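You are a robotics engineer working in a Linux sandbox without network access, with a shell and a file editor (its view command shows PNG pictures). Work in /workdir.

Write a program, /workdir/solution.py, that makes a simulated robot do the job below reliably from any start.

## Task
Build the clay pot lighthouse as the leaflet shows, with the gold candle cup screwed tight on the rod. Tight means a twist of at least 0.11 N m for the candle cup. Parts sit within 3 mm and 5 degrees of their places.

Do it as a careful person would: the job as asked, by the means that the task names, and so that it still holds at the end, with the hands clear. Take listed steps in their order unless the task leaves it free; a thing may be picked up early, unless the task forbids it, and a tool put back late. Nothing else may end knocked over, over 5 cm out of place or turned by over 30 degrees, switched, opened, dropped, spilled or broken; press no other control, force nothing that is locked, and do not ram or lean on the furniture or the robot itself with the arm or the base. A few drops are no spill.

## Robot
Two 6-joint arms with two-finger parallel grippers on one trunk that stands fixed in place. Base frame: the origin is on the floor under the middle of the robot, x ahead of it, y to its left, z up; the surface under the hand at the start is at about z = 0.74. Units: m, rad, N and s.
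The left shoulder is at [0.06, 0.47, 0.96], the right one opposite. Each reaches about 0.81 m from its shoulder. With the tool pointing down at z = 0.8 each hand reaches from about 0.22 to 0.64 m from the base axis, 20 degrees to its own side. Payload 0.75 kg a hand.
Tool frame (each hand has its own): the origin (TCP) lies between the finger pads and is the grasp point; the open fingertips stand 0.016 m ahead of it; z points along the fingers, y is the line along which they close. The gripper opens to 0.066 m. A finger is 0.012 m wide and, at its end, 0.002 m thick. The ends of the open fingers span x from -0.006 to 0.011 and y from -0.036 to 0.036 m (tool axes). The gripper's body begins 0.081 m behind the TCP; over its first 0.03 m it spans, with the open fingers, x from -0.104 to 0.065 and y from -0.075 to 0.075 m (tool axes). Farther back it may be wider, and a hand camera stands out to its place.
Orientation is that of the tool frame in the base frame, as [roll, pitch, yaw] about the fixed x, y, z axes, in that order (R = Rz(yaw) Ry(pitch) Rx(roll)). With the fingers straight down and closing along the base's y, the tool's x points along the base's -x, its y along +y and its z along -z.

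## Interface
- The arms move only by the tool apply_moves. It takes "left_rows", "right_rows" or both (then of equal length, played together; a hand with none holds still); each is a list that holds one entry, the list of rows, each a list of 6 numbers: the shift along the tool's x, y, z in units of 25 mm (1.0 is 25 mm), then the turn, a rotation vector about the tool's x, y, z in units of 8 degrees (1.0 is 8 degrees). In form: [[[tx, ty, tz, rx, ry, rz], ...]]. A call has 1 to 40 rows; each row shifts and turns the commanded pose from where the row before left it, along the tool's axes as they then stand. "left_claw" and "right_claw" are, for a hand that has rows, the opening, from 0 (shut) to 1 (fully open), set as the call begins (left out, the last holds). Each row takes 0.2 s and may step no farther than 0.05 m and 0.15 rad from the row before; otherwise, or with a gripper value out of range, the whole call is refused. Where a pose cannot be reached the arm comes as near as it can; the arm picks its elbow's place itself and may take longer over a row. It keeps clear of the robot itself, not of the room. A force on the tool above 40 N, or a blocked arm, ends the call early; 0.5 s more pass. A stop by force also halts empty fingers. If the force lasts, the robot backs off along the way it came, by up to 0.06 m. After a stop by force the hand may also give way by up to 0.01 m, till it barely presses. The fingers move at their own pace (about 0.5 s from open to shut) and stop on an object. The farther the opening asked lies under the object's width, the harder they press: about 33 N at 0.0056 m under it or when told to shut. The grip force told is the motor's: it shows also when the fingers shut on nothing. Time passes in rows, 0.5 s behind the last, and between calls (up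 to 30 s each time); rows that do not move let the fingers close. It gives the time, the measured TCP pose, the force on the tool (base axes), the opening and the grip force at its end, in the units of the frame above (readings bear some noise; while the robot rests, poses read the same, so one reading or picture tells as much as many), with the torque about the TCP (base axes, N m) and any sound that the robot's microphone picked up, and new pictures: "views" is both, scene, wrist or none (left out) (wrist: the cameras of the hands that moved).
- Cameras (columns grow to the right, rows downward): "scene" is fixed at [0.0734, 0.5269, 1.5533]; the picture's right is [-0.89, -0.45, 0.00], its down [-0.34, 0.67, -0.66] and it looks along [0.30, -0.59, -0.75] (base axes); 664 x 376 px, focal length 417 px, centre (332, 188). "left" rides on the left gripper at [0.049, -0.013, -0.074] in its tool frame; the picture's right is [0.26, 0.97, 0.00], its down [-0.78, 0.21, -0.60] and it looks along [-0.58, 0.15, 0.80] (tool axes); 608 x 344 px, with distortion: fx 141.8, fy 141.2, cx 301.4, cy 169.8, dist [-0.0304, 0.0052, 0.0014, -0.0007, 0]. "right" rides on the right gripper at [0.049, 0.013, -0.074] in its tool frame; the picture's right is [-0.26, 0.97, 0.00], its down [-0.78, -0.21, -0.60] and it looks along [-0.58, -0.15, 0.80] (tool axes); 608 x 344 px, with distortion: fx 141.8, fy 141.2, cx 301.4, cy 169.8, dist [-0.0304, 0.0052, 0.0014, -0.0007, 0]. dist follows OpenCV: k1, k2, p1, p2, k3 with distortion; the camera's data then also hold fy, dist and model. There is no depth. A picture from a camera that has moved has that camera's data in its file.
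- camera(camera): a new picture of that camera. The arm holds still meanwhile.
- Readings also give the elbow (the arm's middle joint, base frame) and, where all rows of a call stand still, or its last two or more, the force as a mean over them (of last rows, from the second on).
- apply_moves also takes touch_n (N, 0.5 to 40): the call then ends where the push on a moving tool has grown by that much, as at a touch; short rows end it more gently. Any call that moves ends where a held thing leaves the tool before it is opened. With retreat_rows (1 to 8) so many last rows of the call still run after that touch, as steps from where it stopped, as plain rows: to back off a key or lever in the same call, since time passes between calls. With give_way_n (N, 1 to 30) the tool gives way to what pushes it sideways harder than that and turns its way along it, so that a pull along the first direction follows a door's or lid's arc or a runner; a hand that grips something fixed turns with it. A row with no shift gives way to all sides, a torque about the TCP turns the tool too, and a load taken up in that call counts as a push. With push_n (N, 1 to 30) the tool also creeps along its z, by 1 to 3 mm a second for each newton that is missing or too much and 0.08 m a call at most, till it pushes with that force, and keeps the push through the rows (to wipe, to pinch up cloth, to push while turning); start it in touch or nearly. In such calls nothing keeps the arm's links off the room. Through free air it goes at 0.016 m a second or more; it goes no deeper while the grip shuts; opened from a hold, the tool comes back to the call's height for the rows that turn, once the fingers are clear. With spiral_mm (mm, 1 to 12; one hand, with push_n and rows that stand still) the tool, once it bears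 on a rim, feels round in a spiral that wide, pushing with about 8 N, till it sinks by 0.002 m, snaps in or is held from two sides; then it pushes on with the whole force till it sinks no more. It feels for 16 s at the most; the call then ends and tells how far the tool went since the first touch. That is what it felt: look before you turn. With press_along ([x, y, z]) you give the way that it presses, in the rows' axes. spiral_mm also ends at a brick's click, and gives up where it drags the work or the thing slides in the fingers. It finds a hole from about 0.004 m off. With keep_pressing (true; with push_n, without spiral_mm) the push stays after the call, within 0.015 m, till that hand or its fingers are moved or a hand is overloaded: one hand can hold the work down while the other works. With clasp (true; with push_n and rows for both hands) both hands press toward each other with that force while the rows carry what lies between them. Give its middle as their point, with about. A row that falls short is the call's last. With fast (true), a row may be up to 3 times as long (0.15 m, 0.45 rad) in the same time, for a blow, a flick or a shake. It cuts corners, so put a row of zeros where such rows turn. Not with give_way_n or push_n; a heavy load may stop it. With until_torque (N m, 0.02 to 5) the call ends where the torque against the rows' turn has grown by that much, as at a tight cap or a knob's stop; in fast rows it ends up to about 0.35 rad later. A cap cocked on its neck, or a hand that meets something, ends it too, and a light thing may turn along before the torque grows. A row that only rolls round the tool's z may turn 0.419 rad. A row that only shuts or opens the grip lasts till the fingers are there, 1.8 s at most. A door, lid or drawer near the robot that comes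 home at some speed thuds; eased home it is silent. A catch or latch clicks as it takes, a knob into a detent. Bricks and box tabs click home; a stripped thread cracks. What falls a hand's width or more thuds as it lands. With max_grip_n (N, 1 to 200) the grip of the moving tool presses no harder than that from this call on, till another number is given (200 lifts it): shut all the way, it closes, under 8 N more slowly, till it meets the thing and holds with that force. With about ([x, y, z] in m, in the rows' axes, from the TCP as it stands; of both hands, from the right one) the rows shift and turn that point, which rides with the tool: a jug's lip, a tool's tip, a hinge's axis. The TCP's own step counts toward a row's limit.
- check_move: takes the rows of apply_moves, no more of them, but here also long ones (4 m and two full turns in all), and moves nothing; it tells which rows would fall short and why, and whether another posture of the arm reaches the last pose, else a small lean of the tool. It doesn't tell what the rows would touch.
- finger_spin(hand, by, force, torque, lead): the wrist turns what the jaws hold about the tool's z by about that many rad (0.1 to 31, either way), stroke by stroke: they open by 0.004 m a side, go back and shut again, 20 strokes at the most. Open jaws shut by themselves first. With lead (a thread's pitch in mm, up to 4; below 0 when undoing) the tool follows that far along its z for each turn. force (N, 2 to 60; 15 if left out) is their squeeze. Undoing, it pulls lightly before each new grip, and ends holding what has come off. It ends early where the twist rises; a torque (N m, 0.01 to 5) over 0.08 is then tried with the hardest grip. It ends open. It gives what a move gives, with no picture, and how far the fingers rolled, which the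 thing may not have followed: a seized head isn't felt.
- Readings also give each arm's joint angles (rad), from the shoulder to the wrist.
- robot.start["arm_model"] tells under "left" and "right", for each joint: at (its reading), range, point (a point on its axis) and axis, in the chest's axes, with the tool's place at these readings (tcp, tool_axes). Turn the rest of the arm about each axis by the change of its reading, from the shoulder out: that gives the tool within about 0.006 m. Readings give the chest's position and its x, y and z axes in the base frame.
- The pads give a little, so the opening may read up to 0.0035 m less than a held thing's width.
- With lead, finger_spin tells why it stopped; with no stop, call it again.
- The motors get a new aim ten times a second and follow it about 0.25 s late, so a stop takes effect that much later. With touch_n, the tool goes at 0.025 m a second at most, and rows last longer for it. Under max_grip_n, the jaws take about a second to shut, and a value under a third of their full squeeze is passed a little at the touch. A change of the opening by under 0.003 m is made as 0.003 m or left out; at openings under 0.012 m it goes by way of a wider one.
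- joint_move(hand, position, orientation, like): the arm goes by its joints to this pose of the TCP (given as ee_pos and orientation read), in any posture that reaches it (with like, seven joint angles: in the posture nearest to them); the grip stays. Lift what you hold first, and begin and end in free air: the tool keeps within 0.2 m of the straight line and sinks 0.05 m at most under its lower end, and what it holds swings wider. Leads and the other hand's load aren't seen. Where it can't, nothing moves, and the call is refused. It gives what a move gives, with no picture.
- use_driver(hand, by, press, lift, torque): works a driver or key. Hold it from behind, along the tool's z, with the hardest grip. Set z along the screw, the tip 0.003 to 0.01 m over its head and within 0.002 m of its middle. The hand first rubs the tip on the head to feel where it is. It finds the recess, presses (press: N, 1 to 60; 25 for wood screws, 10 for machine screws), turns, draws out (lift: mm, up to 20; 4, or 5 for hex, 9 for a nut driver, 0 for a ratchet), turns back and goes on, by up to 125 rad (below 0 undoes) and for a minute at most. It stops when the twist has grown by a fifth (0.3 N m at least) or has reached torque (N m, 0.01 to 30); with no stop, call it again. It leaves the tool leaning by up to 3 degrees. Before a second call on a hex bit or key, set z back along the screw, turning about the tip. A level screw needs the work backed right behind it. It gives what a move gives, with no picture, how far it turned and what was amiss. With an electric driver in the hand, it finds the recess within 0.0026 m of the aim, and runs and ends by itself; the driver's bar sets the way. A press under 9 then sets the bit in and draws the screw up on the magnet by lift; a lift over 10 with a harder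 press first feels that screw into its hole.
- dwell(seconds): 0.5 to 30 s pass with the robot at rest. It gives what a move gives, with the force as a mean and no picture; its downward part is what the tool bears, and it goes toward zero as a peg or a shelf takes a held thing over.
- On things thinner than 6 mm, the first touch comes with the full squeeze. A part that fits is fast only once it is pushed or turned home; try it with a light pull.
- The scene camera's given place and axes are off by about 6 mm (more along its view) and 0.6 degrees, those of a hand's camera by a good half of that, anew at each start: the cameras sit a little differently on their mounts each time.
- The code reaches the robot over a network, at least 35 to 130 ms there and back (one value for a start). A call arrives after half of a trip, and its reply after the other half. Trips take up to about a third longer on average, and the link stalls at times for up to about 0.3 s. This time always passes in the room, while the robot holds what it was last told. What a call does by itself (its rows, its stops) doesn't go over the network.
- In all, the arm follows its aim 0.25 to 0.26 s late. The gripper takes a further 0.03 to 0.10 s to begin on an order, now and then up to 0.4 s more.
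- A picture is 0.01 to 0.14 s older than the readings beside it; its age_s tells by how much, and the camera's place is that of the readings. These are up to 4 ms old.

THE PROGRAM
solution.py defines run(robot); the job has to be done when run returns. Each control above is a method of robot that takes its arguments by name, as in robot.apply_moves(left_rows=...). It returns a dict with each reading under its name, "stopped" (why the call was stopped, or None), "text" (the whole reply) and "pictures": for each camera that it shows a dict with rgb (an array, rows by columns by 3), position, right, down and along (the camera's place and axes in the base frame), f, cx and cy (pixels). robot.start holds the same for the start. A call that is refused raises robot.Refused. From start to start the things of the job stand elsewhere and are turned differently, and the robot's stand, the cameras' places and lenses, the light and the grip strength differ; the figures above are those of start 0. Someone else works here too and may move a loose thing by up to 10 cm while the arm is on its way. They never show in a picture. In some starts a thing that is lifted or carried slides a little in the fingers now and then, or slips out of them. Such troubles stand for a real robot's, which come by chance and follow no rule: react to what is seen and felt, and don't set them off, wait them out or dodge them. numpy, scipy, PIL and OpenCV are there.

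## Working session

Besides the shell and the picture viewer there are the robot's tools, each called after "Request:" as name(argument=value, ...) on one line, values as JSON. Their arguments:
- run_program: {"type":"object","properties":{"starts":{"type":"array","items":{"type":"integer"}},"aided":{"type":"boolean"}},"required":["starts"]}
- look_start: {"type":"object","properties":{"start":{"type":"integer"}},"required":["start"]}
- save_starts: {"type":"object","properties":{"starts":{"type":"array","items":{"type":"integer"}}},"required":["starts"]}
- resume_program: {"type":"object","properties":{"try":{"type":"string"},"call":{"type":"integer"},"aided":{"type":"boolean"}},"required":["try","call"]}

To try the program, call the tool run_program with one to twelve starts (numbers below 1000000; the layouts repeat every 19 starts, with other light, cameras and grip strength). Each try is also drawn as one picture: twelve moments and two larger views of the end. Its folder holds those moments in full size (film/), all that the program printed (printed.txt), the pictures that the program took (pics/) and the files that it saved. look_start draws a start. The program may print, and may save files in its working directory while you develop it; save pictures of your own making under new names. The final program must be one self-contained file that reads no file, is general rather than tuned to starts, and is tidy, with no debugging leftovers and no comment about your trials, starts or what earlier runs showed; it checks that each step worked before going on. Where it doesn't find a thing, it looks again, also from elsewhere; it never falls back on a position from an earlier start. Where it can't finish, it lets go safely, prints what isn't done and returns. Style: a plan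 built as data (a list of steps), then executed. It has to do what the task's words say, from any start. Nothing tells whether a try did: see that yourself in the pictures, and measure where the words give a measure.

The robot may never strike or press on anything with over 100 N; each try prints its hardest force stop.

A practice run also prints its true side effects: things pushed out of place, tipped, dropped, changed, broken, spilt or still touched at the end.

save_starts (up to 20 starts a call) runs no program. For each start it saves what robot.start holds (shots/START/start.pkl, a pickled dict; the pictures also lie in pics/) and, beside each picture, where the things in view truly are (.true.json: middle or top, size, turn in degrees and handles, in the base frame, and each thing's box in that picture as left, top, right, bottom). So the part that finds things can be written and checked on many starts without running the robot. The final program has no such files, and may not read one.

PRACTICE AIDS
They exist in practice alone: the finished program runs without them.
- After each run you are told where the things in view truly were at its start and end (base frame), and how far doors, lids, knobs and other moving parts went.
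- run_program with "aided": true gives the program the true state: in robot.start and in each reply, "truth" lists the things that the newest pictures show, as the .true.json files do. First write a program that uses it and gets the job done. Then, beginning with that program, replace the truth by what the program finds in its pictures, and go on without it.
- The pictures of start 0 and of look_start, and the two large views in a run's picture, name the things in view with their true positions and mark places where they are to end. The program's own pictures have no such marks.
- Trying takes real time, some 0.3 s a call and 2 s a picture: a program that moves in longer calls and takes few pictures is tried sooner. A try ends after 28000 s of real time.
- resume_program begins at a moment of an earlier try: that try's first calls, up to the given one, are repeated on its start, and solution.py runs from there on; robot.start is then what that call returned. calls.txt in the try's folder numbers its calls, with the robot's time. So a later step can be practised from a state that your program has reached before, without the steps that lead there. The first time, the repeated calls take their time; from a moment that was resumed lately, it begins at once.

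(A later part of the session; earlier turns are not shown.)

```bash
cd /workdir && cat src/i_build.py src/j_run.py
```

```text
# ---------------------------------------------------------------- doing the steps

@dataclass
class Fit:
    """Where a part goes, in mm: its mouth has to pass the gate on the part that guides it, and its foot
    comes to rest at the seat over the base's foot. Play is how far it usually is off the axis then.
    A loose part has so much room there that the hand has to centre it. Overlook is by how many
    degrees the other hand watches from above."""
    part: str
    guide: str
    gate: float
    mouth: float
    seat: float
    play: float
    loose: bool = False
    overlook: float = 0


# For each round of looking about: how far ahead and how far to their own sides the left and right hands go.
STATIONS = [((0.31, 0.28), (0.31, 0.10)), ((0.42, 0.30), (0.42, 0.10)),
            ((0.42, 0.10), (0.42, 0.36)), ((0.31, 0.10), (0.31, 0.36))]
# Offsets by which a part that is blocked at its gate is aimed, one after the other.
PECKS = [np.zeros(3)] * 2 + [r * MM * heading(k * np.pi / 3 + r) for r in (0.9, 1.7) for k in (0, 2, 4, 1, 3, 5)]
HOVER = 6 * MM
# How far a held part may swing in the fingers between two looks, and when it has met something.
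SWAY, KNOCK = 1.2 * DEG, 4 * DEG
ROLL_RANGE = 2.66
# Twists as the wrist reads them, its own friction included: the cup bears on its seat, is tight, needs no more.
BITE_TWIST, TIGHT_TWIST, FULL_TWIST = 0.11, 0.165, 0.23


def has_slipped(thing):
    return thing.holder.width < (GRIPS[thing.name].width - 3) * MM * 0.7


class Builder:
    def __init__(self, robot):
        self.driver = Driver(robot)
        self.arms = self.driver.arms
        self.world = World(self.arms)
        self.things = self.world.things
        self.first_pictures = robot.start["pictures"]
        self.views, self.turned, self.tight = {}, 0.0, False

    # Looking

    def look(self, arms, things=None):
        """Follows things in new pictures of these hands. Gives those that were seen."""
        pictures, seen = self.driver.pictures(arms), set()
        self.views = {}
        for arm in arms:
            for thing in self.world.held(arm):
                self.world.unsettle(thing, SWAY)
        for arm in arms:
            view = self.views[arm.name] = self.world.open_view(pictures[arm.name], arm)
            seen |= follow(self.world, view, things or self.world.known())
        return seen

    def visit(self, arm, ahead, aside):
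        room = Room(self.world, arm)
        for height, lean in itertools.product((0.98, 1.03, 1.08), (ahead * 70 - 14, 22)):
            q = arm.solve(Pose(np.array([ahead, -aside * arm.sign, height]), tool_axes(0, lean * DEG)))
            if q is not None and room.gap(q) > 0.03:
                return self.travel(arm, q)

    def survey(self):
        """Finds every thing whose place isn't known, looking again from elsewhere and for any posture."""
        for offset in (0, 0.05, -0.04):
            missing = [thing for thing in self.things.values() if thing.pose is None and not thing.built]
            if not missing:
                return
            shots = []
            for stations in STATIONS:
                for arm, (ahead, aside) in sorted(zip(self.arms, stations), key=lambda entry: -entry[1][1]):
                    self.visit(arm, ahead + offset / 2, aside + offset)
                pictures = self.driver.pictures(self.arms)
                shots += [(arm, pictures[arm.name], [(a.q, a.width) for a in self.arms]) for arm in self.arms]
            if self.world.board is None:
                for arm in self.arms:
                    own = [picture for eye, picture, _ in shots if eye is arm]
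                    calibrate_mount(arm, [self.first_pictures[arm.name], *own])
            map_out(self.world, shots)
            for thing in missing:
                thing.upset |= thing.pose is None and offset != 0
        missing = [thing.name for thing in self.things.values() if thing.pose is None]
        if missing:
            raise Halt("nowhere in sight: " + ", ".join(missing))

    def lose(self, thing, reason, upset=True):
        self.world.forget(thing)
        thing.upset |= upset
        raise Halt(f"the {thing.name} {reason}")

    # Moving

    def travel(self, arm, goal, **options):
        q = arm.solve(goal) if isinstance(goal, Pose) else goal
        route = None if q is None else Room(self.world, arm).route(q)
        if route is None:
            raise Halt(f"the {arm.name} arm finds no way")
        self.driver.sweep(arm, route, 0.07 if self.world.held(arm) else 0.11, **options)

    def park(self, arm):
        pose = Pose(np.array([0.33, -0.36 * arm.sign, 1.02]), tool_axes(0, 8 * DEG))
        if length(arm.true_pose().p - pose.p) > 0.03:
            self.travel(arm, pose)

    def withdraw(self, arm):
        """Draws open fingers back from what stands between them."""
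        pose = arm.true_pose()
        back = -pose.axis * 0.05
        for way in (back, back - 0.02 * heading(arm.bearing(pose.p)), back / 2):
            if arm.solve(pose.shifted(way)) is not None:
                return self.driver.glide(arm, pose.shifted(way), claw=FULL_OPENING)

    def close_in(self, arm, goal, sideways=1 * MM, upways=1.2 * MM):
        self.driver.glide(arm, goal, 0.006)
        self.driver.trim(arm, arm.true_pose()(FINGERTIPS), goal(FINGERTIPS), sideways, upways)

    # Taking up and setting down

    def approach(self, thing, way):
        """Brings the open hand over a thing. Tells whether it still lies as it did when the way was chosen."""
        arm, planned = way.arm, thing.pose
        self.park(self.world.other(arm))
        self.travel(arm, way.tool(pick_stands(thing, planned)[1]), claw=FULL_OPENING)
        seen = thing in self.look([arm])
        if not seen or thing.upset or self.world.on_edge(thing.shape, thing.middle()):
            seen = refind(self.world, self.views[arm.name], thing) or seen
        if not seen:
            self.lose(thing, "is not where it was", upset=False)
        return self.still_suits(thing, way, planned)

    def still_suits(self, thing, way, planned):
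        room = Room(self.world, way.arm, skip=[thing])
        return (length(thing.pose.p - planned.p) < 0.03 and angle(thing.pose.axis, planned.axis) < 12 * DEG
                and np.isfinite(comfort(room, [way.tool(thing.pose)], FULL_OPENING)))

    def pick(self, thing, way):
        """Takes a thing up. Tells whether it did; if not, the thing needs another way."""
        if not self.approach(thing, way):
            return False
        arm, grip, planned = way.arm, GRIPS[thing.name], thing.pose
        for rise in (headroom(thing, planned) + 0.012, 0):
            before = thing.pose
            self.close_in(arm, way.tool(thing.pose).shifted(rise * UP), upways=(3 if rise else 1.2) * MM)
            self.look([arm], None if rise else [thing])
            nudged = not rise and length(thing.pose.p - before.p) > 5 * MM
            if thing.missed or nudged or not self.still_suits(thing, way, planned):
                self.withdraw(arm)
                return False
        self.driver.trim(arm, arm.true_pose()(FINGERTIPS), way.tool(thing.pose)(FINGERTIPS), 1 * MM, 1.5 * MM)
        self.driver.claw(arm, 0, max_grip_n=grip.force)
        if abs(arm.width - grip.width * MM) > 5 * MM:
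            raise Halt(f"the fingers missed the {thing.name}")
        pose, aloft = thing.pose, self.world.on_tower(thing, thing.pose)
        self.world.put(thing, pose, spread(1.5 * MM, 3 * DEG), arm)
        if aloft:
            self.lift_off(thing)
        elif thing is self.world.base:
            self.lift(arm, way.tool(pose.shifted(0.02 * UP)))
        else:
            self.lift(arm, way.tool(pick_stands(thing, pose)[1]))
        self.check_hold(thing)
        return True

    def lift(self, arm, goal):
        """Raises a load, allowing for its weight where the arm falls short."""
        for _ in range(3):
            self.driver.glide(arm, goal, 0.008)
            if arm.true_pose().p[2] > goal.p[2] - 8 * MM:
                return
            arm.burden += min((arm.command() - arm.q - arm.lag(arm.q, -np.ones(6)))[1], 0)

    def lift_off(self, thing):
        """Draws a held thing up off the tower in short steps, righting it on the way.
        At the end of its reach the arm rises by its shoulder alone."""
        arm = thing.holder
        grip = arm.true_pose()(FINGERTIPS)
        for _ in range(12):
            if thing.where()(thing.shape.hull)[:, 2].min() > self.world.top() + 0.02:
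                return
            tool, turn = arm.true_pose(), rotvec(swing(thing.where().axis, UP))
            R = rot(turn * min(1, 8 * DEG / max(length(turn), 1e-6))) @ tool.R
            path = arm.line(Pose(np.r_[grip[:2], tool(FINGERTIPS)[2] + 0.02] - R @ FINGERTIPS, R), 0.004)
            self.driver.follow(arm, path or joint_line(arm.q, arm.q - 0.03 * SHOULDER, 0.01))

    def check_hold(self, thing, arms=(), things=None):
        """Looks at a held thing and halts if it has left the fingers."""
        self.look([thing.holder, *arms], things)
        if has_slipped(thing):
            raise Halt(f"the {thing.name} slipped out of the fingers")

    def carrying(self, thing, foot, azimuth):
        """The pose of the tool at which its load stands upright on that point."""
        return Way(0, thing.holder, grasp_in_hand(thing), azimuth).tool(upright(foot))

    def placing(self, thing, stands):
        way = Planner(self.world, thing).place(thing.holder, grasp_in_hand(thing), stands)
        if not np.isfinite(way.score):
            raise Halt(f"the {thing.name} cannot be set down as it is held")
        return way.azimuth

    def lower(self, thing, foot, azimuth):
        """Lowers a held thing straight down till it stands on a point, or goes no farther."""
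        arm = thing.holder
        for _ in range(8):
            height = thing.point(0)[2]
            goal = max(height - 0.03, foot[2] + 0.01) if height > foot[2] + 0.016 else foot[2]
            step = 0.004 if goal > foot[2] else 0.002
            self.driver.glide(arm, self.carrying(thing, np.r_[foot[:2], goal], azimuth), step)
            if goal == foot[2] or thing.point(0)[2] > height - 1 * MM:
                break
        self.driver.dip(arm, lambda: thing.point(0), foot[2] + 0.5 * MM, foot[2] + 4 * MM)

    def release(self, thing):
        arm, pose = thing.holder, thing.where()
        arm.burden = 0.0
        self.driver.relax(arm)
        self.driver.claw(arm, arm.width + RELEASE)
        self.world.put(thing, pose, spread(2 * MM, 2 * DEG))

    def set_down(self, thing, spot):
        """Carries a thing to a spot on the board. The base is heavy for an outstretched arm, so it stays low."""
        arm = thing.holder
        stands = pick_stands(thing, upright(spot))
        azimuth = self.placing(thing, stands)
        if thing is not self.world.base or max(crowding(self.world, spot).values(), default=0) > 0.01:
            self.travel(arm, self.carrying(thing, stands[1].p, azimuth))
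            self.check_hold(thing)
        room = Room(self.world, arm)
        if room.gaps(arm.solve(self.carrying(thing, spot, azimuth)), arm.width)[0] < 3 * MM:
            raise Halt("something is in the way")
        self.driver.glide(arm, self.carrying(thing, spot + 0.014 * UP, azimuth), 0.008)
        self.check_hold(thing)
        self.lower(thing, spot - 1 * MM * UP, azimuth)
        self.release(thing)
        self.world.lay(thing, upright(spot), 2.5 * MM)
        thing.upset = False
        self.withdraw(arm)
        if thing not in self.look([arm]):
            self.lose(thing, "does not stand where it was set down")

    def put_aside(self, thing, stands=None, shunned=()):
        """Moves a thing to a free spot on the board."""
        planner = Planner(self.world, thing)
        picks = [Way(2, thing.holder, grasp_in_hand(thing))] if thing.holder else planner.picks(thing.pose)
        _, pick, spot = planner.relay(picks, stands, shunned)
        if pick is None:
            _, pick, spot = planner.relay(picks, shunned=shunned)
        if pick is None and thing.holder:
            raise Halt(f"the {thing.name} finds no place")
        if pick is None:
            self.lose(thing, "cannot be reached", upset=False)
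        if thing.holder or self.pick(thing, pick):
            self.set_down(thing, spot)

    def fetch(self, thing, stands):
        """Ends with the thing in a hand that can take it through the stands, if need be by way of a free spot."""
        for _ in range(8):
            planner = Planner(self.world, thing)
            if thing.holder:
                if np.isfinite(planner.place(thing.holder, grasp_in_hand(thing), stands()).score):
                    return
            else:
                score, pick = planner.transfer(planner.picks(thing.pose), stands())
                if score > 0.9:
                    self.pick(thing, pick)
                    continue
            self.put_aside(thing, stands())
        raise Halt(f"the {thing.name} could not be taken up")

    # The steps

    def site(self):
        """Puts the base where a hand can turn the cup from straight above."""
        world, base = self.world, self.world.base
        if len(world.tower()) > 1:
            return
        for _ in range(8):
            if not base.holder and min(distances(base.pose.p, arm.shoulder) for arm in self.arms) < UPRIGHT_REACH:
                return
            for thing in world.known():
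                if thing.holder and thing is not base:
                    self.put_aside(thing)
            site = choose_site(world)
            crowd = [thing for thing, lack in crowding(world, site).items() if lack > 0]
            if crowd and not base.holder:
                self.put_aside(crowd[0], shunned=[site, (site + base.pose.p) / 2])
            else:
                self.fetch(base, lambda: pick_stands(base, upright(site)))
                self.set_down(base, site)
        raise Halt("the base finds no place")

    def watch(self, arm, target, postures, overlook=0):
        """Brings a hand's camera beside the tower, clear of the other arm's postures."""
        before = self.world.base.pose.p
        self.travel(arm, lookout(self.world, arm, target, postures, overlook))
        if not self.look([arm]) & set(self.world.tower()):
            self.lose(self.world.base, "is not in sight", upset=False)
        if length(self.world.base.pose.p - before) > 0.015:
            raise Halt("the tower has moved")

    def mount(self, fit):
        world, thing, guide = self.world, self.things[fit.part], self.things[fit.guide]
        if thing.built or self.has_fallen_home(fit):
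            return

        def stands():
            above = np.r_[world.base.pose.p[:2], world.top() + 0.028]
            return [upright(world.base.point(fit.seat * MM)), upright(above)]

        self.fetch(thing, stands)
        arm, watcher = thing.holder, world.other(thing.holder)
        azimuth = self.placing(thing, stands())
        postures = [arm.solve(self.carrying(thing, stand.p, azimuth)) for stand in stands()]
        self.travel(arm, postures[1])
        self.watch(watcher, guide.point((fit.gate - fit.mouth / 2) * MM), postures, fit.overlook)
        self.check_hold(thing, [watcher])
        self.enter(thing, fit, azimuth)
        if fit.loose:
            self.centre(thing, fit)
        else:
            with contextlib.suppress(Halt):
                self.lower(thing, self.aim_point(fit, fit.seat * MM), azimuth)
        self.release(thing)
        self.withdraw(arm)
        if not self.is_seated(fit, watcher):
            raise Halt(f"the {thing.name} does not sit at its place")

    def aim_point(self, fit, height):
        """The point at a height on which a part is aimed: on its guide's axis, or near it toward the rod's."""
        on_rod, on_guide = self.world.base.point(height), self.things[fit.guide].point(fit.gate * MM)
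        return np.r_[on_guide[:2] + (on_rod - on_guide)[:2] * (0.7 if fit.loose else 0), on_rod[2]]

    def enter(self, thing, fit, azimuth):
        """Gets the mouth of a held part past its gate: aims by both cameras, dips, and aims anew if blocked."""
        arm, driver, world = thing.holder, self.driver, self.world
        near = [thing] + world.tower()

        def gate():
            return self.aim_point(fit, self.things[fit.guide].point(fit.gate * MM)[2] - world.base.pose.p[2])

        def mouth():
            return thing.point(fit.mouth * MM)

        def fall():
            way = arm.point_jacobian(mouth())[:, 1]
            return way / -way[2]

        depth = min(5 * MM, 0.55 * (gate()[2] - world.base.point((fit.seat + fit.mouth) * MM)[2]))
        for hover in (0.02, 0.008):
            if mouth()[2] > gate()[2] + hover + 3 * MM:
                driver.glide(arm, self.carrying(thing, gate() + (hover - fit.mouth * MM) * UP, azimuth), 0.005)
                if hover > 0.01:
                    self.check_hold(thing, [world.other(arm)], near)
        for peck in PECKS:
            driver.relax(arm)
            for looks in range(3):
                self.check_hold(thing, [world.other(arm)], near)
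                height = mouth()[2] - gate()[2]
                goal = gate() + peck - fall() * (height if 3 * MM < height < 10 * MM else HOVER)
                if angle(thing.where().axis, UP) > 3.5 * DEG:
                    driver.glide(arm, self.carrying(thing, goal - fit.mouth * MM * UP, azimuth), 0.003)
                elif length(goal - mouth()) < 0.5 * fit.play * MM + looks * 0.15 * MM:
                    break
                driver.trim(arm, mouth(), goal, 0.5 * fit.play * MM, 2.5 * MM)
            driver.dip(arm, mouth, gate()[2] - depth, gate()[2] + 2.5 * MM)
            if mouth()[2] < gate()[2] - depth / 3:
                self.check_hold(thing, [world.other(arm)], near)
                if mouth()[2] < gate()[2] - depth + 1 * MM:
                    return
            driver.trim(arm, mouth(), mouth() - fall() * (gate()[2] + HOVER - mouth()[2]), 2 * MM, 2 * MM)
            world.loosen(world.tower(), np.array([1, 1, 0]) * MM)
            world.unsettle(thing, KNOCK)
        raise Halt(f"the {thing.name} does not go onto the {fit.guide}")

    def centre(self, thing, fit):
        """Brings a held part onto the rod's axis, just over its seat."""
        arm = thing.holder
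        for tries in range(6):
            goal = self.world.base.point((fit.seat + 1.5) * MM)
            error = goal - thing.point(0)
            if length(error[:2]) < (0.8 + 0.15 * tries) * MM and error[2] > -2.5 * MM:
                return
            self.driver.trim(arm, thing.point(0), goal, 0.6 * MM, 1.3 * MM)
            self.check_hold(thing, [self.world.other(arm)], [thing] + self.world.tower())

    def is_seated(self, fit, watcher):
        """Looks from the side whether a part sits level at its place, and counts it to the tower if so."""
        world, thing = self.world, self.things[fit.part]
        world.loosen(world.tower(), np.array([1.5, 1.5, 0]) * MM)
        for part in world.tower()[1:]:
            world.loosen([part], np.array([0.3, 0.3, 0.1]) * MM, 0.2 * DEG)
        world.put(thing, upright(world.base.point(fit.seat * MM)), spread(np.array([2.5, 2.5, 1]) * MM, 0.7 * DEG))
        thing.seat = fit.seat * MM
        self.look([world.other(watcher)], world.tower())
        thing.upset = thing not in self.look([watcher], world.tower())
        off = thing.middle() - world.base.point(fit.seat * MM + thing.shape.height / 2)
        if thing.upset or length(off[:2]) > (2.2 if fit.loose else 5) * MM or not -3 * MM < off[2] < 2.2 * MM:
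            thing.seat = None
            return False
        world.tie(thing, fit.seat * MM, fit.play * MM)
        return True

    def has_fallen_home(self, fit):
        """Looks from both sides whether a part that was lost over the tower sits at its place."""
        world, thing = self.world, self.things[fit.part]
        pose = thing.pose
        if thing.holder or not thing.upset or not world.on_tower(thing, pose):
            return False
        for watcher in self.arms:
            self.park(world.other(watcher))
            self.watch(watcher, world.base.point(fit.seat * MM), None)
            if self.is_seated(fit, watcher):
                return True
        thing.upset = True
        world.lay(thing, pose, 0.01)
        return False

    def centre_on(self, arm, cup, height):
        """Brings the axis about which the open hand rolls onto that of the cup, its fingertips to a height."""
        for _ in range(5):
            if not self.look(self.arms, self.world.tower()):
                self.lose(self.world.base, "is not in sight", upset=False)
            goal, flange = np.r_[cup.pose.p[:2], self.world.base.pose.p[2] + height], arm.flange()
            tip = flange(FINGERTIPS * UP)
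            if angle(flange.axis, -UP) > 1.5 * DEG:
                upend = Pose(goal, swing(flange.axis, -UP)) @ Pose(-tip, np.eye(3))
                self.driver.glide(arm, upend @ arm.true_pose(), 0.003)
                tip = arm.flange()(FINGERTIPS * UP)
            elif length((goal - tip)[:2]) < 1.2 * MM and abs((goal - tip)[2]) < 2.5 * MM:
                return
            self.driver.trim(arm, tip, goal, 0.7 * MM, 1.5 * MM)

    def stroke(self, arm, cup, height):
        """Grips the cup and turns it clockwise as far as the wrist goes. Once the cup bites, the hand presses
        more and more, so that the base keeps its hold on the board. Gives the twist that the cup has borne."""
        driver, world = self.driver, self.world
        driver.roll(arm, -ROLL_RANGE)
        self.centre_on(arm, cup, height)
        driver.relax(arm)
        driver.claw(arm, 0, max_grip_n=25)
        if abs(arm.width - GRIPS["cup"].width * MM) > 3 * MM:
            raise Halt("the fingers missed the cup")
        command, roll, twists, bites = arm.command(), -ROLL_RANGE, [0, 0, 0], 0
        while (roll < ROLL_RANGE - 0.1 and bites < 14 and np.mean(twists[-2:]) < FULL_TWIST
               and arm.flange()(FINGERTIPS * UP)[2] > world.base.pose.p[2] + height - 5 * MM):
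            bites += twists[-1] > BITE_TWIST
            roll += 0.14 if twists[-1] > BITE_TWIST else 0.28
            driver.play(arm, [np.r_[command[:5], arm.sign * roll] + SHOULDER * (0.015 + 0.003 * bites)])
            twists.append(arm.twist)
        self.turned += roll + ROLL_RANGE
        driver.relax(arm)
        driver.claw(arm, FULL_OPENING)
        world.loosen([cup], np.array([0.1, 0.1, 1]) * MM, 0.1 * DEG)
        world.loosen(world.tower(), np.array([2, 2, 0]) * MM)
        self.look(self.arms, world.tower())
        if np.mean(twists[-2:]) >= FULL_TWIST:
            return np.mean(twists[-2:])
        return np.mean(twists[-4:]) if bites >= 8 else 0

    def screw(self, fit):
        if self.tight:
            return
        world, cup = self.world, self.things[fit.part]
        arm = min(self.arms, key=lambda arm: distances(cup.pose.p, arm.shoulder))
        way = Way(0, arm, grasp_of(cup, 0), arm.bearing(cup.pose.p))
        self.park(world.other(arm))
        self.travel(arm, way.tool(upright(cup.pose.p + 0.035 * UP)), claw=FULL_OPENING)
        q = arm.solve(way.tool(upright(world.base.point(fit.seat * MM))))
        self.watch(world.other(arm), cup.pose.p, [np.r_[q[:5], roll] for roll in np.linspace(-3, 3, 13)])
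        self.look([arm], world.tower())
        self.close_in(arm, way.tool(upright(cup.pose.p)), 2 * MM, 2 * MM)
        for _ in range(14):
            twist = self.stroke(arm, cup, (fit.seat + 16.5) * MM)
            down = self.turned > 5 * 2 * np.pi or cup.pose.p[2] < world.base.point((fit.seat + 2.5) * MM)[2]
            if down and twist > TIGHT_TWIST:
                break
        else:
            raise Halt("the cup does not get tight")
        world.tie(cup, fit.seat * MM, fit.play * MM)
        self.withdraw(arm)
        self.tight = True
        print(f"The cup is tight, the wrist reads {twist:.2f} N m.")

    def finish(self):
        for arm in self.arms:
            self.park(arm)

    def recover(self, halt):
        """Gets both hands into free air after a step has halted, and looks for what is missing nearby."""
        world = self.world
        for arm in self.arms:
            if arm.adrift:
                self.driver.anchor(arm)
            for thing in world.held(arm):
                pose = thing.where()
                if has_slipped(thing) or "left the tool" in str(halt):
                    world.forget(thing)
                    thing.upset, arm.burden = True, 0.0
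                    if world.on_tower(thing, pose):
                        world.lay(thing, pose, 0.01)
                elif world.on_tower(thing, pose):
                    self.lift_off(thing)
            if not world.held(arm):
                self.driver.relax(arm)
                self.driver.claw(arm, FULL_OPENING)
                if world.base.pose is None or Room(world, arm).gap(arm.q) < 0.03:
                    self.withdraw(arm)
        missing = [thing for thing in self.things.values() if thing.pose is None and thing.upset]
        if missing and world.board is not None:
            self.look(self.arms)
            for thing in missing:
                if not any(refind(world, view, thing, FAIR_MARK + 0.25) for view in self.views.values()):
                    world.forget(thing)

    def give_up(self):
        """Sets down what the hands hold and draws them back, as far as that can be done."""
        for arm in self.arms:
                for thing in self.world.held(arm):
                    self.put_aside(thing)
                self.park(arm)


# ---------------------------------------------------------------- the plan

ROD_TOP = 161.5
PLAN = [
    ("find the parts", Builder.survey),
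    ("set up the base", Builder.site),
    ("put on the red pot", Builder.mount, Fit("red", "base", ROD_TOP, 52.5, 20, 0.9)),
    ("put on the white pot", Builder.mount, Fit("white", "base", ROD_TOP, 44.5, 68, 0.9)),
    ("put on the blue pot", Builder.mount, Fit("blue", "base", ROD_TOP, 36.5, 108, 0.9)),
    ("put on the saucer", Builder.mount, Fit("saucer", "base", ROD_TOP, 0, 148, 0.7)),
    ("start the cup on the rod", Builder.mount, Fit("cup", "base", ROD_TOP, 0, 158, 0.6)),
    ("screw the cup tight", Builder.screw, Fit("cup", "base", ROD_TOP, 0, 152, 0.3)),
    ("put the candle in the cup", Builder.mount, Fit("candle", "cup", 23.3, 0, 168.5, 0.9, overlook=18)),
    ("put the tube over the candle", Builder.mount, Fit("tube", "cup", 23.3, 0, 152, 1.2)),
    ("put the roof on the tube", Builder.mount, Fit("roof", "tube", 61.2, 0, 205.7, 1.5, loose=True)),
    ("draw the hands back", Builder.finish),
]
ATTEMPTS = 6


def run(robot):
    """Works through the plan. After a halt it begins anew; a step that is done already passes at once."""
    builder, halts, halt = Builder(robot), Counter(), None
    pending = PLAN
    while max(halts.values(), default=0) < ATTEMPTS:
        try:
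            if halt:
                builder.recover(halt)
            for number, (_, action, *arguments) in enumerate(PLAN):
                pending = PLAN[number:]
                action(builder, *arguments)
            print("The lighthouse is built.")
            return
        except Exception as trouble:
            halt = trouble
            halts[pending[0][0]] += 1
            print(f"Could not {pending[0][0]}: {halt}")
        builder.recover(halt)
    builder.give_up()
    print("Not done:", "; ".join(step[0] for step in pending))
```

```bash
cd /workdir && cat src/e_map.py src/e_search.py
```

```text
# ---------------------------------------------------------------- what is where

TABLE_TOP, BOARD_TOP = 0.740, 0.749
BOARD_HALF = np.array([0.28, 0.26])
LEAFLET_FOOT, LEAFLET_HALF, LEAFLET_TOP = 0.078, 0.21, np.array([0.271, 0, 0.265])
VIEW_SIGMA = np.array([0.4 * MM] * 3 + [0.1 * DEG] * 3)
# How far the flaws of an arm drift while its joints turn by one radian.
DRIFT_SIGMA = np.r_[0, 0, 0, np.full(3, 0.002), np.full(3, 0.7 * MM), np.zeros(10)]


def spread(shift, turn):
    return np.diag(np.r_[np.broadcast_to(shift, 3), np.broadcast_to(turn, 3)] ** 2.0)


def weaken(info, pull, error):
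    """What is left of a measurement that may be off by any share of that error."""
    bearing = info @ error
    gain = bearing / (1 + error @ bearing)
    return info - np.outer(gain, bearing), pull - gain * (error @ pull)


@dataclass(eq=False)
class Thing:
    name: str
    slot: slice
    pose: Pose = None
    holder: Arm = None
    seat: float = None
    upset: bool = False
    missed: int = 0

    @property
    def built(self):
        return self.seat is not None

    @property
    def shape(self):
        return SHAPES[self.name]

    def where(self):
        return self.holder.true_pose() @ self.pose if self.holder else self.pose

    def point(self, height):
        return self.where()([0, 0, height])

    def middle(self):
        return self.point(self.shape.height / 2)


class World:
    """A Kalman filter over the flaws of both arms and the poses of all parts.
    A held part's pose is kept in the frame of the hand that holds it."""

    def __init__(self, arms):
        self.arms = arms
        self.board = None
        n = len(FLAW_SIGMA)
        self.slots = {arm.name: slice(i * n, (i + 1) * n) for i, arm in enumerate(arms)}
        self.postures = {arm.name: arm.q for arm in arms}
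        self.things = {name: Thing(name, slice(2 * n + 6 * i, 2 * n + 6 * i + 6)) for i, name in enumerate(SHAPES)}
        self.base = self.things["base"]
        self.size = 2 * n + 6 * len(SHAPES) + 6
        self.eye = slice(self.size - 6, self.size)
        self.cov = np.diag(np.r_[FLAW_SIGMA, FLAW_SIGMA, np.ones(self.size - 2 * n)] ** 2)
        for arm in arms:
            rows = np.zeros((3, self.size))
            typical = Pose(arm.shoulder + [0.33, 0.3 * arm.sign, -0.12], tool_axes(0, 0))
            rows[:, self.slots[arm.name]] = arm.flaw_jacobian(arm.inverse(typical))[:3]
            self.measure(rows, np.zeros(3), np.full(3, 7 * MM))

    def known(self):
        return [thing for thing in self.things.values() if thing.pose is not None]

    def tower(self):
        return [self.base] + [thing for thing in self.things.values() if thing.built]

    def top(self):
        return max(thing.point(thing.shape.height)[2] for thing in self.tower())

    def on_tower(self, thing, pose):
        """Whether a thing at that pose lies on the base or hangs on what stands there."""
        body = pose(thing.shape.body)
        return (thing is not self.base and self.base.pose is not None and body[:, 2].min() > BOARD_TOP + 0.011
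                and distances(body.mean(0), self.base.where().p) < 0.06)

    def forget(self, thing):
        for part in self.tower() if thing is self.base else [thing]:
            part.pose = part.holder = None
        thing.seat = None

    def held(self, arm):
        return [thing for thing in self.known() if thing.holder is arm]

    def other(self, arm):
        return self.arms[arm is self.arms[0]]

    def reset(self, slot, cov):
        self.cov[slot, :] = self.cov[:, slot] = 0
        self.cov[slot, slot] = cov

    def put(self, thing, pose, cov, holder=None):
        thing.pose = holder.true_pose().inverse() @ pose if holder else pose
        thing.holder, thing.seat, thing.missed = holder, None, 0
        self.reset(thing.slot, cov)

    def loosen(self, things, shift, turn=0.0):
        """Allows for the things having moved together, turning about the first."""
        rows = np.zeros((self.size, 6))
        for thing in things:
            rows[thing.slot] = carry_over(thing.pose.p - things[0].pose.p)
        self.cov += rows @ spread(shift, turn) @ rows.T

    def unsettle(self, thing, turn):
        """Allows for a held thing having swung about the line along which the fingers close."""
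        self.loosen([thing], 0.1 * MM, 0.2 * DEG)
        twist = carry_over(thing.pose.p - FINGERTIPS + 2 * MM * UP)[:, 4] * turn
        self.cov[thing.slot, thing.slot] += np.outer(twist, twist)

    def update(self, rows, info, pull, view=None):
        cross = self.cov @ rows.T
        blend = np.linalg.inv(np.eye(len(info)) + info @ rows @ cross)
        x = cross @ blend @ pull
        self.cov -= cross @ blend @ info @ cross.T
        self.cov = (self.cov + self.cov.T) / 2
        before = view.arm.true_pose() @ view.arm.mount if view else None
        for arm in self.arms:
            arm.flaws = arm.flaws + x[self.slots[arm.name]]
        for thing in self.known():
            thing.pose = thing.pose.nudged(x[thing.slot])
        if view:
            view.pose = view.pose.nudged(x[self.eye]).nudged(before.to(view.arm.true_pose() @ view.arm.mount))

    def measure(self, rows, error, sigma):
        self.update(rows, np.diag(sigma ** -2.0), error / sigma ** 2)

    def rest(self, thing, height):
        """Tells the filter that a thing stands level at that height."""
        rows = np.zeros((3, self.size))
        rows[:, thing.slot] = np.eye(6)[2:5]
        error = np.r_[height - thing.pose.p[2], rotvec(swing(thing.pose.axis, UP))[:2]]
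        self.measure(rows, error, np.array([0.3 * MM, 0.1 * DEG, 0.1 * DEG]))

    def tie(self, thing, height, play=1 * MM):
        """Tells the filter that a thing sits on the base's axis at that height, within its play."""
        thing.seat = height
        rows = np.zeros((5, self.size))
        rows[:, thing.slot] = np.eye(6)[:5]
        rows[:, self.base.slot] = -carry_over(height * UP)[:5]
        error = np.r_[self.base.point(height) - thing.pose.p, rotvec(swing(thing.pose.axis, self.base.pose.axis))[:2]]
        self.measure(rows, error, np.array([play, play, 0.6 * MM, 0.5 * DEG, 0.5 * DEG]))

    def ground(self, p):
        """The height of the surface under a point, how far it lies outside the board, and which way is out."""
        local = self.board.inverse()(p)[:2]
        i = np.argmax(abs(local) - BOARD_HALF)
        beyond = abs(local[i]) - BOARD_HALF[i]
        return BOARD_TOP if beyond < 0 else TABLE_TOP, beyond, self.board.R[:, i] * np.sign(local[i])

    def on_edge(self, shape, p):
        return -0.015 < self.ground(p)[1] < shape.radius + 0.02

    def lay(self, thing, pose, doubt):
        """Enters a thing as lying about there. The base takes along what is built on it."""
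        self.put(thing, pose, spread(doubt, 8 * DEG))
        if self.on_tower(thing, pose):
            return
        height, edge = self.ground(thing.middle())[0], self.on_edge(thing.shape, thing.middle())
        if not edge and angle(pose.axis, UP) < (8 if thing.upset else 20) * DEG:
            self.rest(thing, height)
        else:
            rows = np.zeros((1, self.size))
            rows[0, thing.slot][2] = 1
            error = (TABLE_TOP + 2 * MM if edge else height) - pose(thing.shape.body)[:, 2].min()
            self.measure(rows, np.array([error]), np.array([4 * MM]))
        for part in self.tower()[1:] if thing is self.base else []:
            part.pose = upright(thing.point(part.seat))
            self.reset(part.slot, spread(0.1, 8 * DEG))
            self.tie(part, part.seat)

    def open_view(self, picture, arm):
        view = View(picture, arm.true_pose() @ arm.mount)
        view.arm = arm
        view.flaw_rows = {hand.name: hand.flaw_jacobian() for hand in self.arms}
        self.reset(self.eye, np.diag(VIEW_SIGMA ** 2))
        for hand in self.arms:
            slot, turned = self.slots[hand.name], length((hand.q - self.postures[hand.name])[:5])
            self.cov[slot, slot] += np.diag(DRIFT_SIGMA ** 2 * turned)
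            self.postures[hand.name] = hand.q
            tool = hand.true_pose()
            facing = unit(tool.inverse()(view.pose.p))[1] if self.held(hand) else 0
            for hull in hand.finger_hulls():
                behind_load = np.sign(hull[0, 1]) * facing < -0.35
                if not behind_load:
                    view.cover(tool(hull), 2 if hand is arm else 3)
            if hand is not arm:
                for hull in hand.body_hulls():
                    view.cover(hull)
        return view

    def relative_rows(self, view, thing):
        """How the state moves a thing against the view's camera."""
        rows = np.zeros((6, self.size))
        at = thing.where().p
        rows[:, thing.slot] = np.kron(np.eye(2), thing.holder.true_pose().R) if thing.holder else np.eye(6)
        if thing.holder is view.arm:
            return rows
        rows[:, self.eye] = -carry_over(at - view.pose.p)
        for arm, sign in ((thing.holder, 1), (view.arm, -1)):
            if arm:
                rows[:, self.slots[arm.name]] = sign * carry_over(at - arm.true_pose().p) @ view.flaw_rows[arm.name]
        return rows

    def seen_pose(self, view, thing):
        if thing.holder is view.arm:
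            return view.pose @ view.arm.mount.inverse() @ thing.pose
        return thing.where()

    def blockers(self, view, thing):
        way = unit(thing.middle() - view.pose.p)
        near = []
        for other in self.known():
            if other is not thing:
                room = sum(np.hypot(t.shape.radius, t.shape.height / 2) for t in (thing, other))
                if length(np.cross(other.middle() - view.pose.p, way)) < room:
                    near.append((other.shape, self.seen_pose(view, other)))
        return near

    def in_view(self, view, thing):
        """The share of a thing's rim that should show in a view."""
        way = thing.middle() - view.pose.p
        if angle(way, view.pose.axis) > 62 * DEG or length(way) > 0.3 + 7 * thing.shape.radius:
            return 0
        pose = self.seen_pose(view, thing)
        whole = thing.shape.outline(pose, view.pose.p, 4 * view.pixel_size(thing.middle()))[2]
        shown = visible_outline(view, thing.shape, pose, self.blockers(view, thing), 4)[2]
        return np.count_nonzero(shown) / max(np.count_nonzero(whole), 1)

    def sight(self, view, thing, doubt=spread(0.4 * MM, 0.3 * DEG)):
        """Looks for a thing where it is expected. Gives the sighting, if enough of it shows."""
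        pose = self.seen_pose(view, thing)
        rows = self.relative_rows(view, thing)
        cov = rows @ self.cov @ rows.T + doubt
        blockers = self.blockers(view, thing)
        start = best_shift(view, thing.shape, pose, cov, blockers)
        return fit_outline(view, thing.shape, start, pose, 2 * cov, blockers)

    def accept(self, view, thing, sighting):
        """Takes a sighting into the filter, unless it is poor or at odds with the rest."""
        if sighting is None or sighting.support < 0.6:
            return False
        rows = self.relative_rows(view, thing)
        expected = self.seen_pose(view, thing)
        found = Pose(sighting.pose.p, swing(expected.axis, sighting.pose.axis) @ expected.R)
        pull = sighting.pull + sighting.info @ expected.to(found)
        cov = rows @ self.cov @ rows.T
        info, away = sighting.info, thing.middle() - view.pose.p
        # Edges are seen a little off, the same way each time. That falsifies a part's tilt, most of all when it
        # is seen along its axis, and its distance, which shows only in its size.
        for turn in across(expected.axis):
            pivot = np.linalg.solve(info[:3, :3] + np.eye(3) / (10 * MM) ** 2, -info[:3, 3:] @ turn)
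            info, pull = weaken(info, pull, np.r_[pivot, turn] * (1.2 + 4 * (unit(away) @ expected.axis) ** 6) * DEG)
        for side in across(unit(away)):
            info, pull = weaken(info, pull, np.r_[side, 0, 0, 0] * 0.1 * view.pixel_size(thing.middle()))
        for doubt, limit in ((0.006, 25), (0.06, 15))[:1 if thing.holder else 2]:
            info, pull = weaken(info, pull, np.r_[away, 0, 0, 0] * doubt)
            step = np.linalg.solve(np.linalg.inv(cov) + info, pull)
            if step @ np.linalg.solve(cov, step) < limit:
                self.update(rows, info, pull, view)
                thing.missed = 0
                return True
        return False


# ---------------------------------------------------------------- finding things

WORK_AREA = np.array([[0.19, -0.62], [0.74, 0.62]])
KERNEL = np.ones((3, 3), np.uint8)
FAIR_MARK = 1.15


def on_level(origin, rays, height):
    return origin + rays * ((height - origin[2]) / np.minimum(rays[..., 2:], -1e-3))


def in_work_area(points):
    return np.all((points[..., :2] > WORK_AREA[0]) & (points[..., :2] < WORK_AREA[1]), -1)


def floor_votes(view):
    """Points at the board's height, each with a vote: for where it is green, against where it is light."""
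    rows, cols = np.mgrid[2:view.mask.shape[0]:4, 2:view.mask.shape[1]:4].reshape(2, -1)
    green = view.painted("green")[0][rows, cols]
    rays = view.rays(np.c_[cols, rows])
    keep = (view.mask[rows, cols] == 0) & (green | (view.level[rows, cols] > 150)) & (rays[:, 2] < -0.45)
    return np.c_[on_level(view.pose.p, rays[keep], BOARD_TOP), np.where(green[keep], 1.0, -1.0)]


def fit_board(votes, cell=4 * MM):
    """Lays the stretch of board before the leaflet where it holds most green and least else."""
    size = np.round(np.array([BOARD_HALF[0] + LEAFLET_FOOT, 2 * BOARD_HALF[1]]) / cell).astype(int)
    edges = [np.arange(0, 0.9, cell), np.arange(-0.8, 0.8, cell)]
    best, board = 0, None
    for yaw in np.arange(-15, 15.1, 1) * DEG:
        turned = votes[:, :3] @ rot_z(yaw)
        total = cv2.integral(np.histogram2d(turned[:, 0], turned[:, 1], edges, weights=votes[:, 3])[0])
        total = total[size[0]:] - total[:-size[0]]
        total = total[:, size[1]:] - total[:, :-size[1]]
        if total.max() > best:
            best, (i, j) = total.max(), np.unravel_index(total.argmax(), total.shape)
            board = Pose(rot_z(yaw) @ [edges[0][i] + BOARD_HALF[0], edges[1][j] + BOARD_HALF[1], BOARD_TOP], rot_z(yaw))
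    if board is None:
        raise Halt("the green board is not in sight")
    return board


def leaflet_mask(world, view):
    ends = np.linspace([LEAFLET_FOOT + 0.005, 0, 0], LEAFLET_TOP, 8)
    face = world.board(np.vstack([ends + [0, y, 0] for y in np.linspace(-LEAFLET_HALF, LEAFLET_HALF, 9)]))
    face = face[view.depth(face) > 0.03]
    return view.silhouette(face) if len(face) > 2 else 0


def berths(world, view, thing, ray):
    """Where on a ray a thing's middle can be: over the board or the table or, if it was upset, on the tower."""
    points, low = [], on_level(view.pose.p, ray, BOARD_TOP + 0.015)
    behind_leaflet = world.board.inverse()(low)[0] > LEAFLET_FOOT + 0.03 and world.ground(low)[1] < -0.05
    if ray[2] < -0.4 and in_work_area(low) and not behind_leaflet:
        points.append(low)
    if thing.upset and thing is not world.base and world.base.pose is not None:
        level = ray * [1, 1, 0]
        high = view.pose.p + ray * ((world.base.where().p - view.pose.p) @ level) / (level @ level)
        if distances(high, world.base.where().p) < 0.03 and BOARD_TOP + 0.035 < high[2] < world.top() + 0.04:
            points.append(high)
    return points


def patches(world, view, thing, hidden):
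    """Convex masks of the patches of a thing's colour that have about its size, each with its middle."""
    found = []
    for mask in view.painted(thing.shape.paint):
        mask = cv2.morphologyEx((mask & (hidden == 0)).astype(np.uint8), cv2.MORPH_OPEN, KERNEL)
        for contour in cv2.findContours(mask, cv2.RETR_EXTERNAL, cv2.CHAIN_APPROX_SIMPLE)[0]:
            hull = cv2.convexHull(contour)
            if cv2.contourArea(hull) < 40 or cv2.contourArea(contour) < 0.3 * cv2.contourArea(hull):
                continue
            patch = cv2.fillConvexPoly(np.zeros_like(mask), hull, 1)
            ray = view.rays(centroid(patch))[0]
            if angle(ray, view.pose.axis) > 62 * DEG or any(overlap(patch, other, hidden) > 0.9 for other, _ in found):
                continue
            for point in berths(world, view, thing, ray):
                usual = view.silhouette(upright(point - 0.015 * UP)(thing.shape.body)).sum()
                if 0.3 * usual < patch.sum() < 2.4 * usual:
                    found.append((patch, point))
    return found


def centroid(mask):
    moments = cv2.moments(mask, True)
    return np.array([moments["m10"], moments["m01"]]) / max(moments["m00"], 1)


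def overlap(a, b, hidden):
    """Intersection over union of two masks, where the view is free."""
    free = hidden == 0
    return np.count_nonzero(a & b & free) / max(np.count_nonzero((a | b) & free), 1)


def resting_axes(world, thing, p):
    """The axes with which a thing can rest at a place, each with a mark for how unusual it is."""
    def tilted(tilts, ways, odd):
        return [(np.cos(tilt) * UP + np.sin(tilt) * way, odd) for tilt in tilts for way in ways]

    axes, ways = [(UP, 0)], [heading(a) for a in np.arange(12) * np.pi / 6]
    if world.on_edge(thing.shape, p):
        axes += tilted(np.array([13, 24, 38, 52]) * DEG, [world.ground(p)[2]], 0.02)
    if thing.upset:
        axes += [(-UP, 0.1)] * (thing.name not in ("tube", "base"))
        axes += tilted(thing.shape.side_tilts, ways, 0.06) + tilted([17 * DEG, 36 * DEG], ways[::2], 0.08)
    return axes


def guess_pose(view, shape, axis, point, floor, patch, hidden):
    """The pose with that axis whose silhouette is centred on a patch: on the floor, or else as far off as the point."""
    pose, middle = upright([0, 0, 0], axis), centroid(patch)
    body = pose(shape.body)

    def behind(pixel):
        ray = view.rays(pixel)[0]
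        if floor is None:
            return view.pose.p + ray * length(point - view.pose.p)
        return on_level(view.pose.p, ray, floor - body[:, 2].min() + body[:, 2].mean())

    pose = pose.shifted(behind(middle) - body.mean(0))
    shown = view.silhouette(pose(shape.body)) & (hidden == 0)
    return pose.shifted(behind(middle) - behind(centroid(shown))) if shown.any() else pose


def search(world, view, thing):
    """Looks for a loose thing anywhere in a view. Gives the poses found, each behind its mark, the best first."""
    shape = thing.shape
    own = world.tower() if thing is world.base else [thing]
    others = [other for other in world.known() if other not in own and not other.missed]
    hidden = view.mask | leaflet_mask(world, view)
    for other in others:
        if other.shape.paint == shape.paint:
            hidden = hidden | cv2.dilate(view.silhouette(world.seen_pose(view, other)(other.shape.body)), KERNEL)
    guesses = []
    for patch, point in patches(world, view, thing, hidden):
        floor = world.ground(point)[0] if point[2] < BOARD_TOP + 0.02 else None
        doubt = 0
        if shape.paint == "dark":
            knob = np.count_nonzero(view.painted("yellow")[1] & patch) > 0.015 * patch.sum()
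            doubt = 0.25 * (knob != (thing.name == "roof"))
        poses = [(guess_pose(view, shape, axis, point, floor, patch, hidden), odd)
                 for axis, odd in resting_axes(world, thing, point)]
        if thing.pose is not None and not thing.missed:
            poses.append((thing.pose, 0))
        for pose, odd in poses:
            fit = overlap(view.silhouette(pose(shape.body)), patch, hidden)
            guesses.append((fit - odd / 2 - doubt, odd, doubt, pose, patch))
    found = []
    for _, odd, doubt, pose, patch in sorted(guesses, key=lambda guess: -guess[0])[:10]:
        blockers = [(other.shape, world.seen_pose(view, other)) for other in others
                    if length(other.middle() - pose.p) < 0.25]
        cov = spread([8 * MM, 8 * MM, 4 * MM], (9 if thing.upset else 6 if odd else 2) * DEG)
        start = best_shift(view, shape, pose, spread(3 * MM, 1 * DEG), blockers)
        sighting = fit_outline(view, shape, start, pose, cov, blockers)
        if sighting and sighting.support > 0.6 and not any(clash(thing, sighting.pose, other) for other in others):
            outline = view.silhouette(sighting.pose(shape.body))
            shown = np.count_nonzero(outline & (hidden == 0)) / max(outline.sum(), 1)
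            mark = overlap(outline, patch, hidden) + sighting.detail - odd - doubt - 2 * max(0, 0.8 - shown)
            found.append((mark, sighting.pose))
    return sorted((entry for entry in found if entry[0] > FAIR_MARK), key=lambda entry: -entry[0])


def clash(thing, pose, other):
    """Whether a thing at that pose would take the place of another."""
    body = pose(thing.shape.body)
    if other.holder or other.built or other.name == "base" and thing.upset and body[:, 2].min() > BOARD_TOP + 0.011:
        return False
    apart = body.mean(0) - other.where()(other.shape.body).mean(0)
    return length(apart[:2]) < 0.6 * (thing.shape.radius + other.shape.radius)


def follow(world, view, things):
    """Follows things in a view and gives those that were seen. What is partly hidden comes last,
    when little doubt is left, as its edges are easily mistaken."""
    shares = {thing: world.in_view(view, thing) for thing in things}
    order = sorted(things, key=lambda thing: (thing.holder is not view.arm, -min(shares[thing], 0.7),
                                              angle(thing.middle() - view.pose.p, view.pose.axis)))
    return {thing for thing in order if shares[thing] > 0.15 and track(world, view, thing, shares[thing])}


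def track(world, view, thing, share):
    """Follows a thing of which that share shows, also where it has shifted or was moved. Tells whether it was seen."""
    if world.accept(view, thing, world.sight(view, thing)):
        return True
    if share < (0.3 if thing.holder else 0.6):
        return False
    shift, turn = (4 * MM, 6 * DEG) if thing.holder else (np.array([6, 6, 0.5]) * MM, 0.2 * DEG)
    sighting = world.sight(view, thing, spread(shift, turn))
    if sighting and sighting.support > 0.75:
        world.loosen(world.tower() if thing in world.tower() and not thing.holder else [thing], shift, turn)
        if world.accept(view, thing, sighting):
            return True
    thing.missed += 1
    if thing.holder or thing.built or thing is world.base and len(world.tower()) > 1:
        return False
    return refind(world, view, thing, FAIR_MARK + 0.2)


def refind(world, view, thing, least=FAIR_MARK):
    """Enters a loose thing anew where a view shows it best. Tells whether it does."""
    found = search(world, view, thing)
    if not found or found[0][0] < least:
        return False
    world.lay(thing, found[0][1], 0.01)
    return world.accept(view, thing, world.sight(view, thing))


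def map_out(world, shots):
    """Enters the board and the missing things from shots, each an arm, its picture and the readings of both arms."""
    now = [(arm.q, arm.width) for arm in world.arms]

    def views():
        for eye, picture, readings in shots:
            for arm, reading in zip(world.arms, readings):
                arm.q, arm.width = reading
            yield world.open_view(picture, eye)
        for arm, reading in zip(world.arms, now):
            arm.q, arm.width = reading

    if world.board is None:
        world.board = fit_board(np.vstack([floor_votes(view) for view in views()]))
    wanted = [thing for thing in world.things.values() if thing.pose is None and not thing.built]
    found = [(mark, thing, pose) for view in views() for thing in wanted for mark, pose in search(world, view, thing)]

    def backed(entry):
        mark, thing, pose = entry
        alike = [m for m, t, p in found if t is thing and length(p.p - pose.p) < 0.035]
        return mark + 0.1 * sum(min(m - FAIR_MARK, 0.4) for m in alike)

    for _, thing, pose in sorted(found, key=backed, reverse=True):
        if thing.pose is None and not any(clash(thing, pose, other) for other in world.known()):
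            world.lay(thing, pose, 0.015)
    for view in views():
        for thing in sorted(world.known(), key=lambda thing: angle(thing.middle() - view.pose.p, view.pose.axis)):
            if world.in_view(view, thing) > 0.4:
                world.accept(view, thing, world.sight(view, thing))
    if len(wanted) == len(world.things):
        world.board = fit_board(np.vstack([floor_votes(view) for view in views()]))
```

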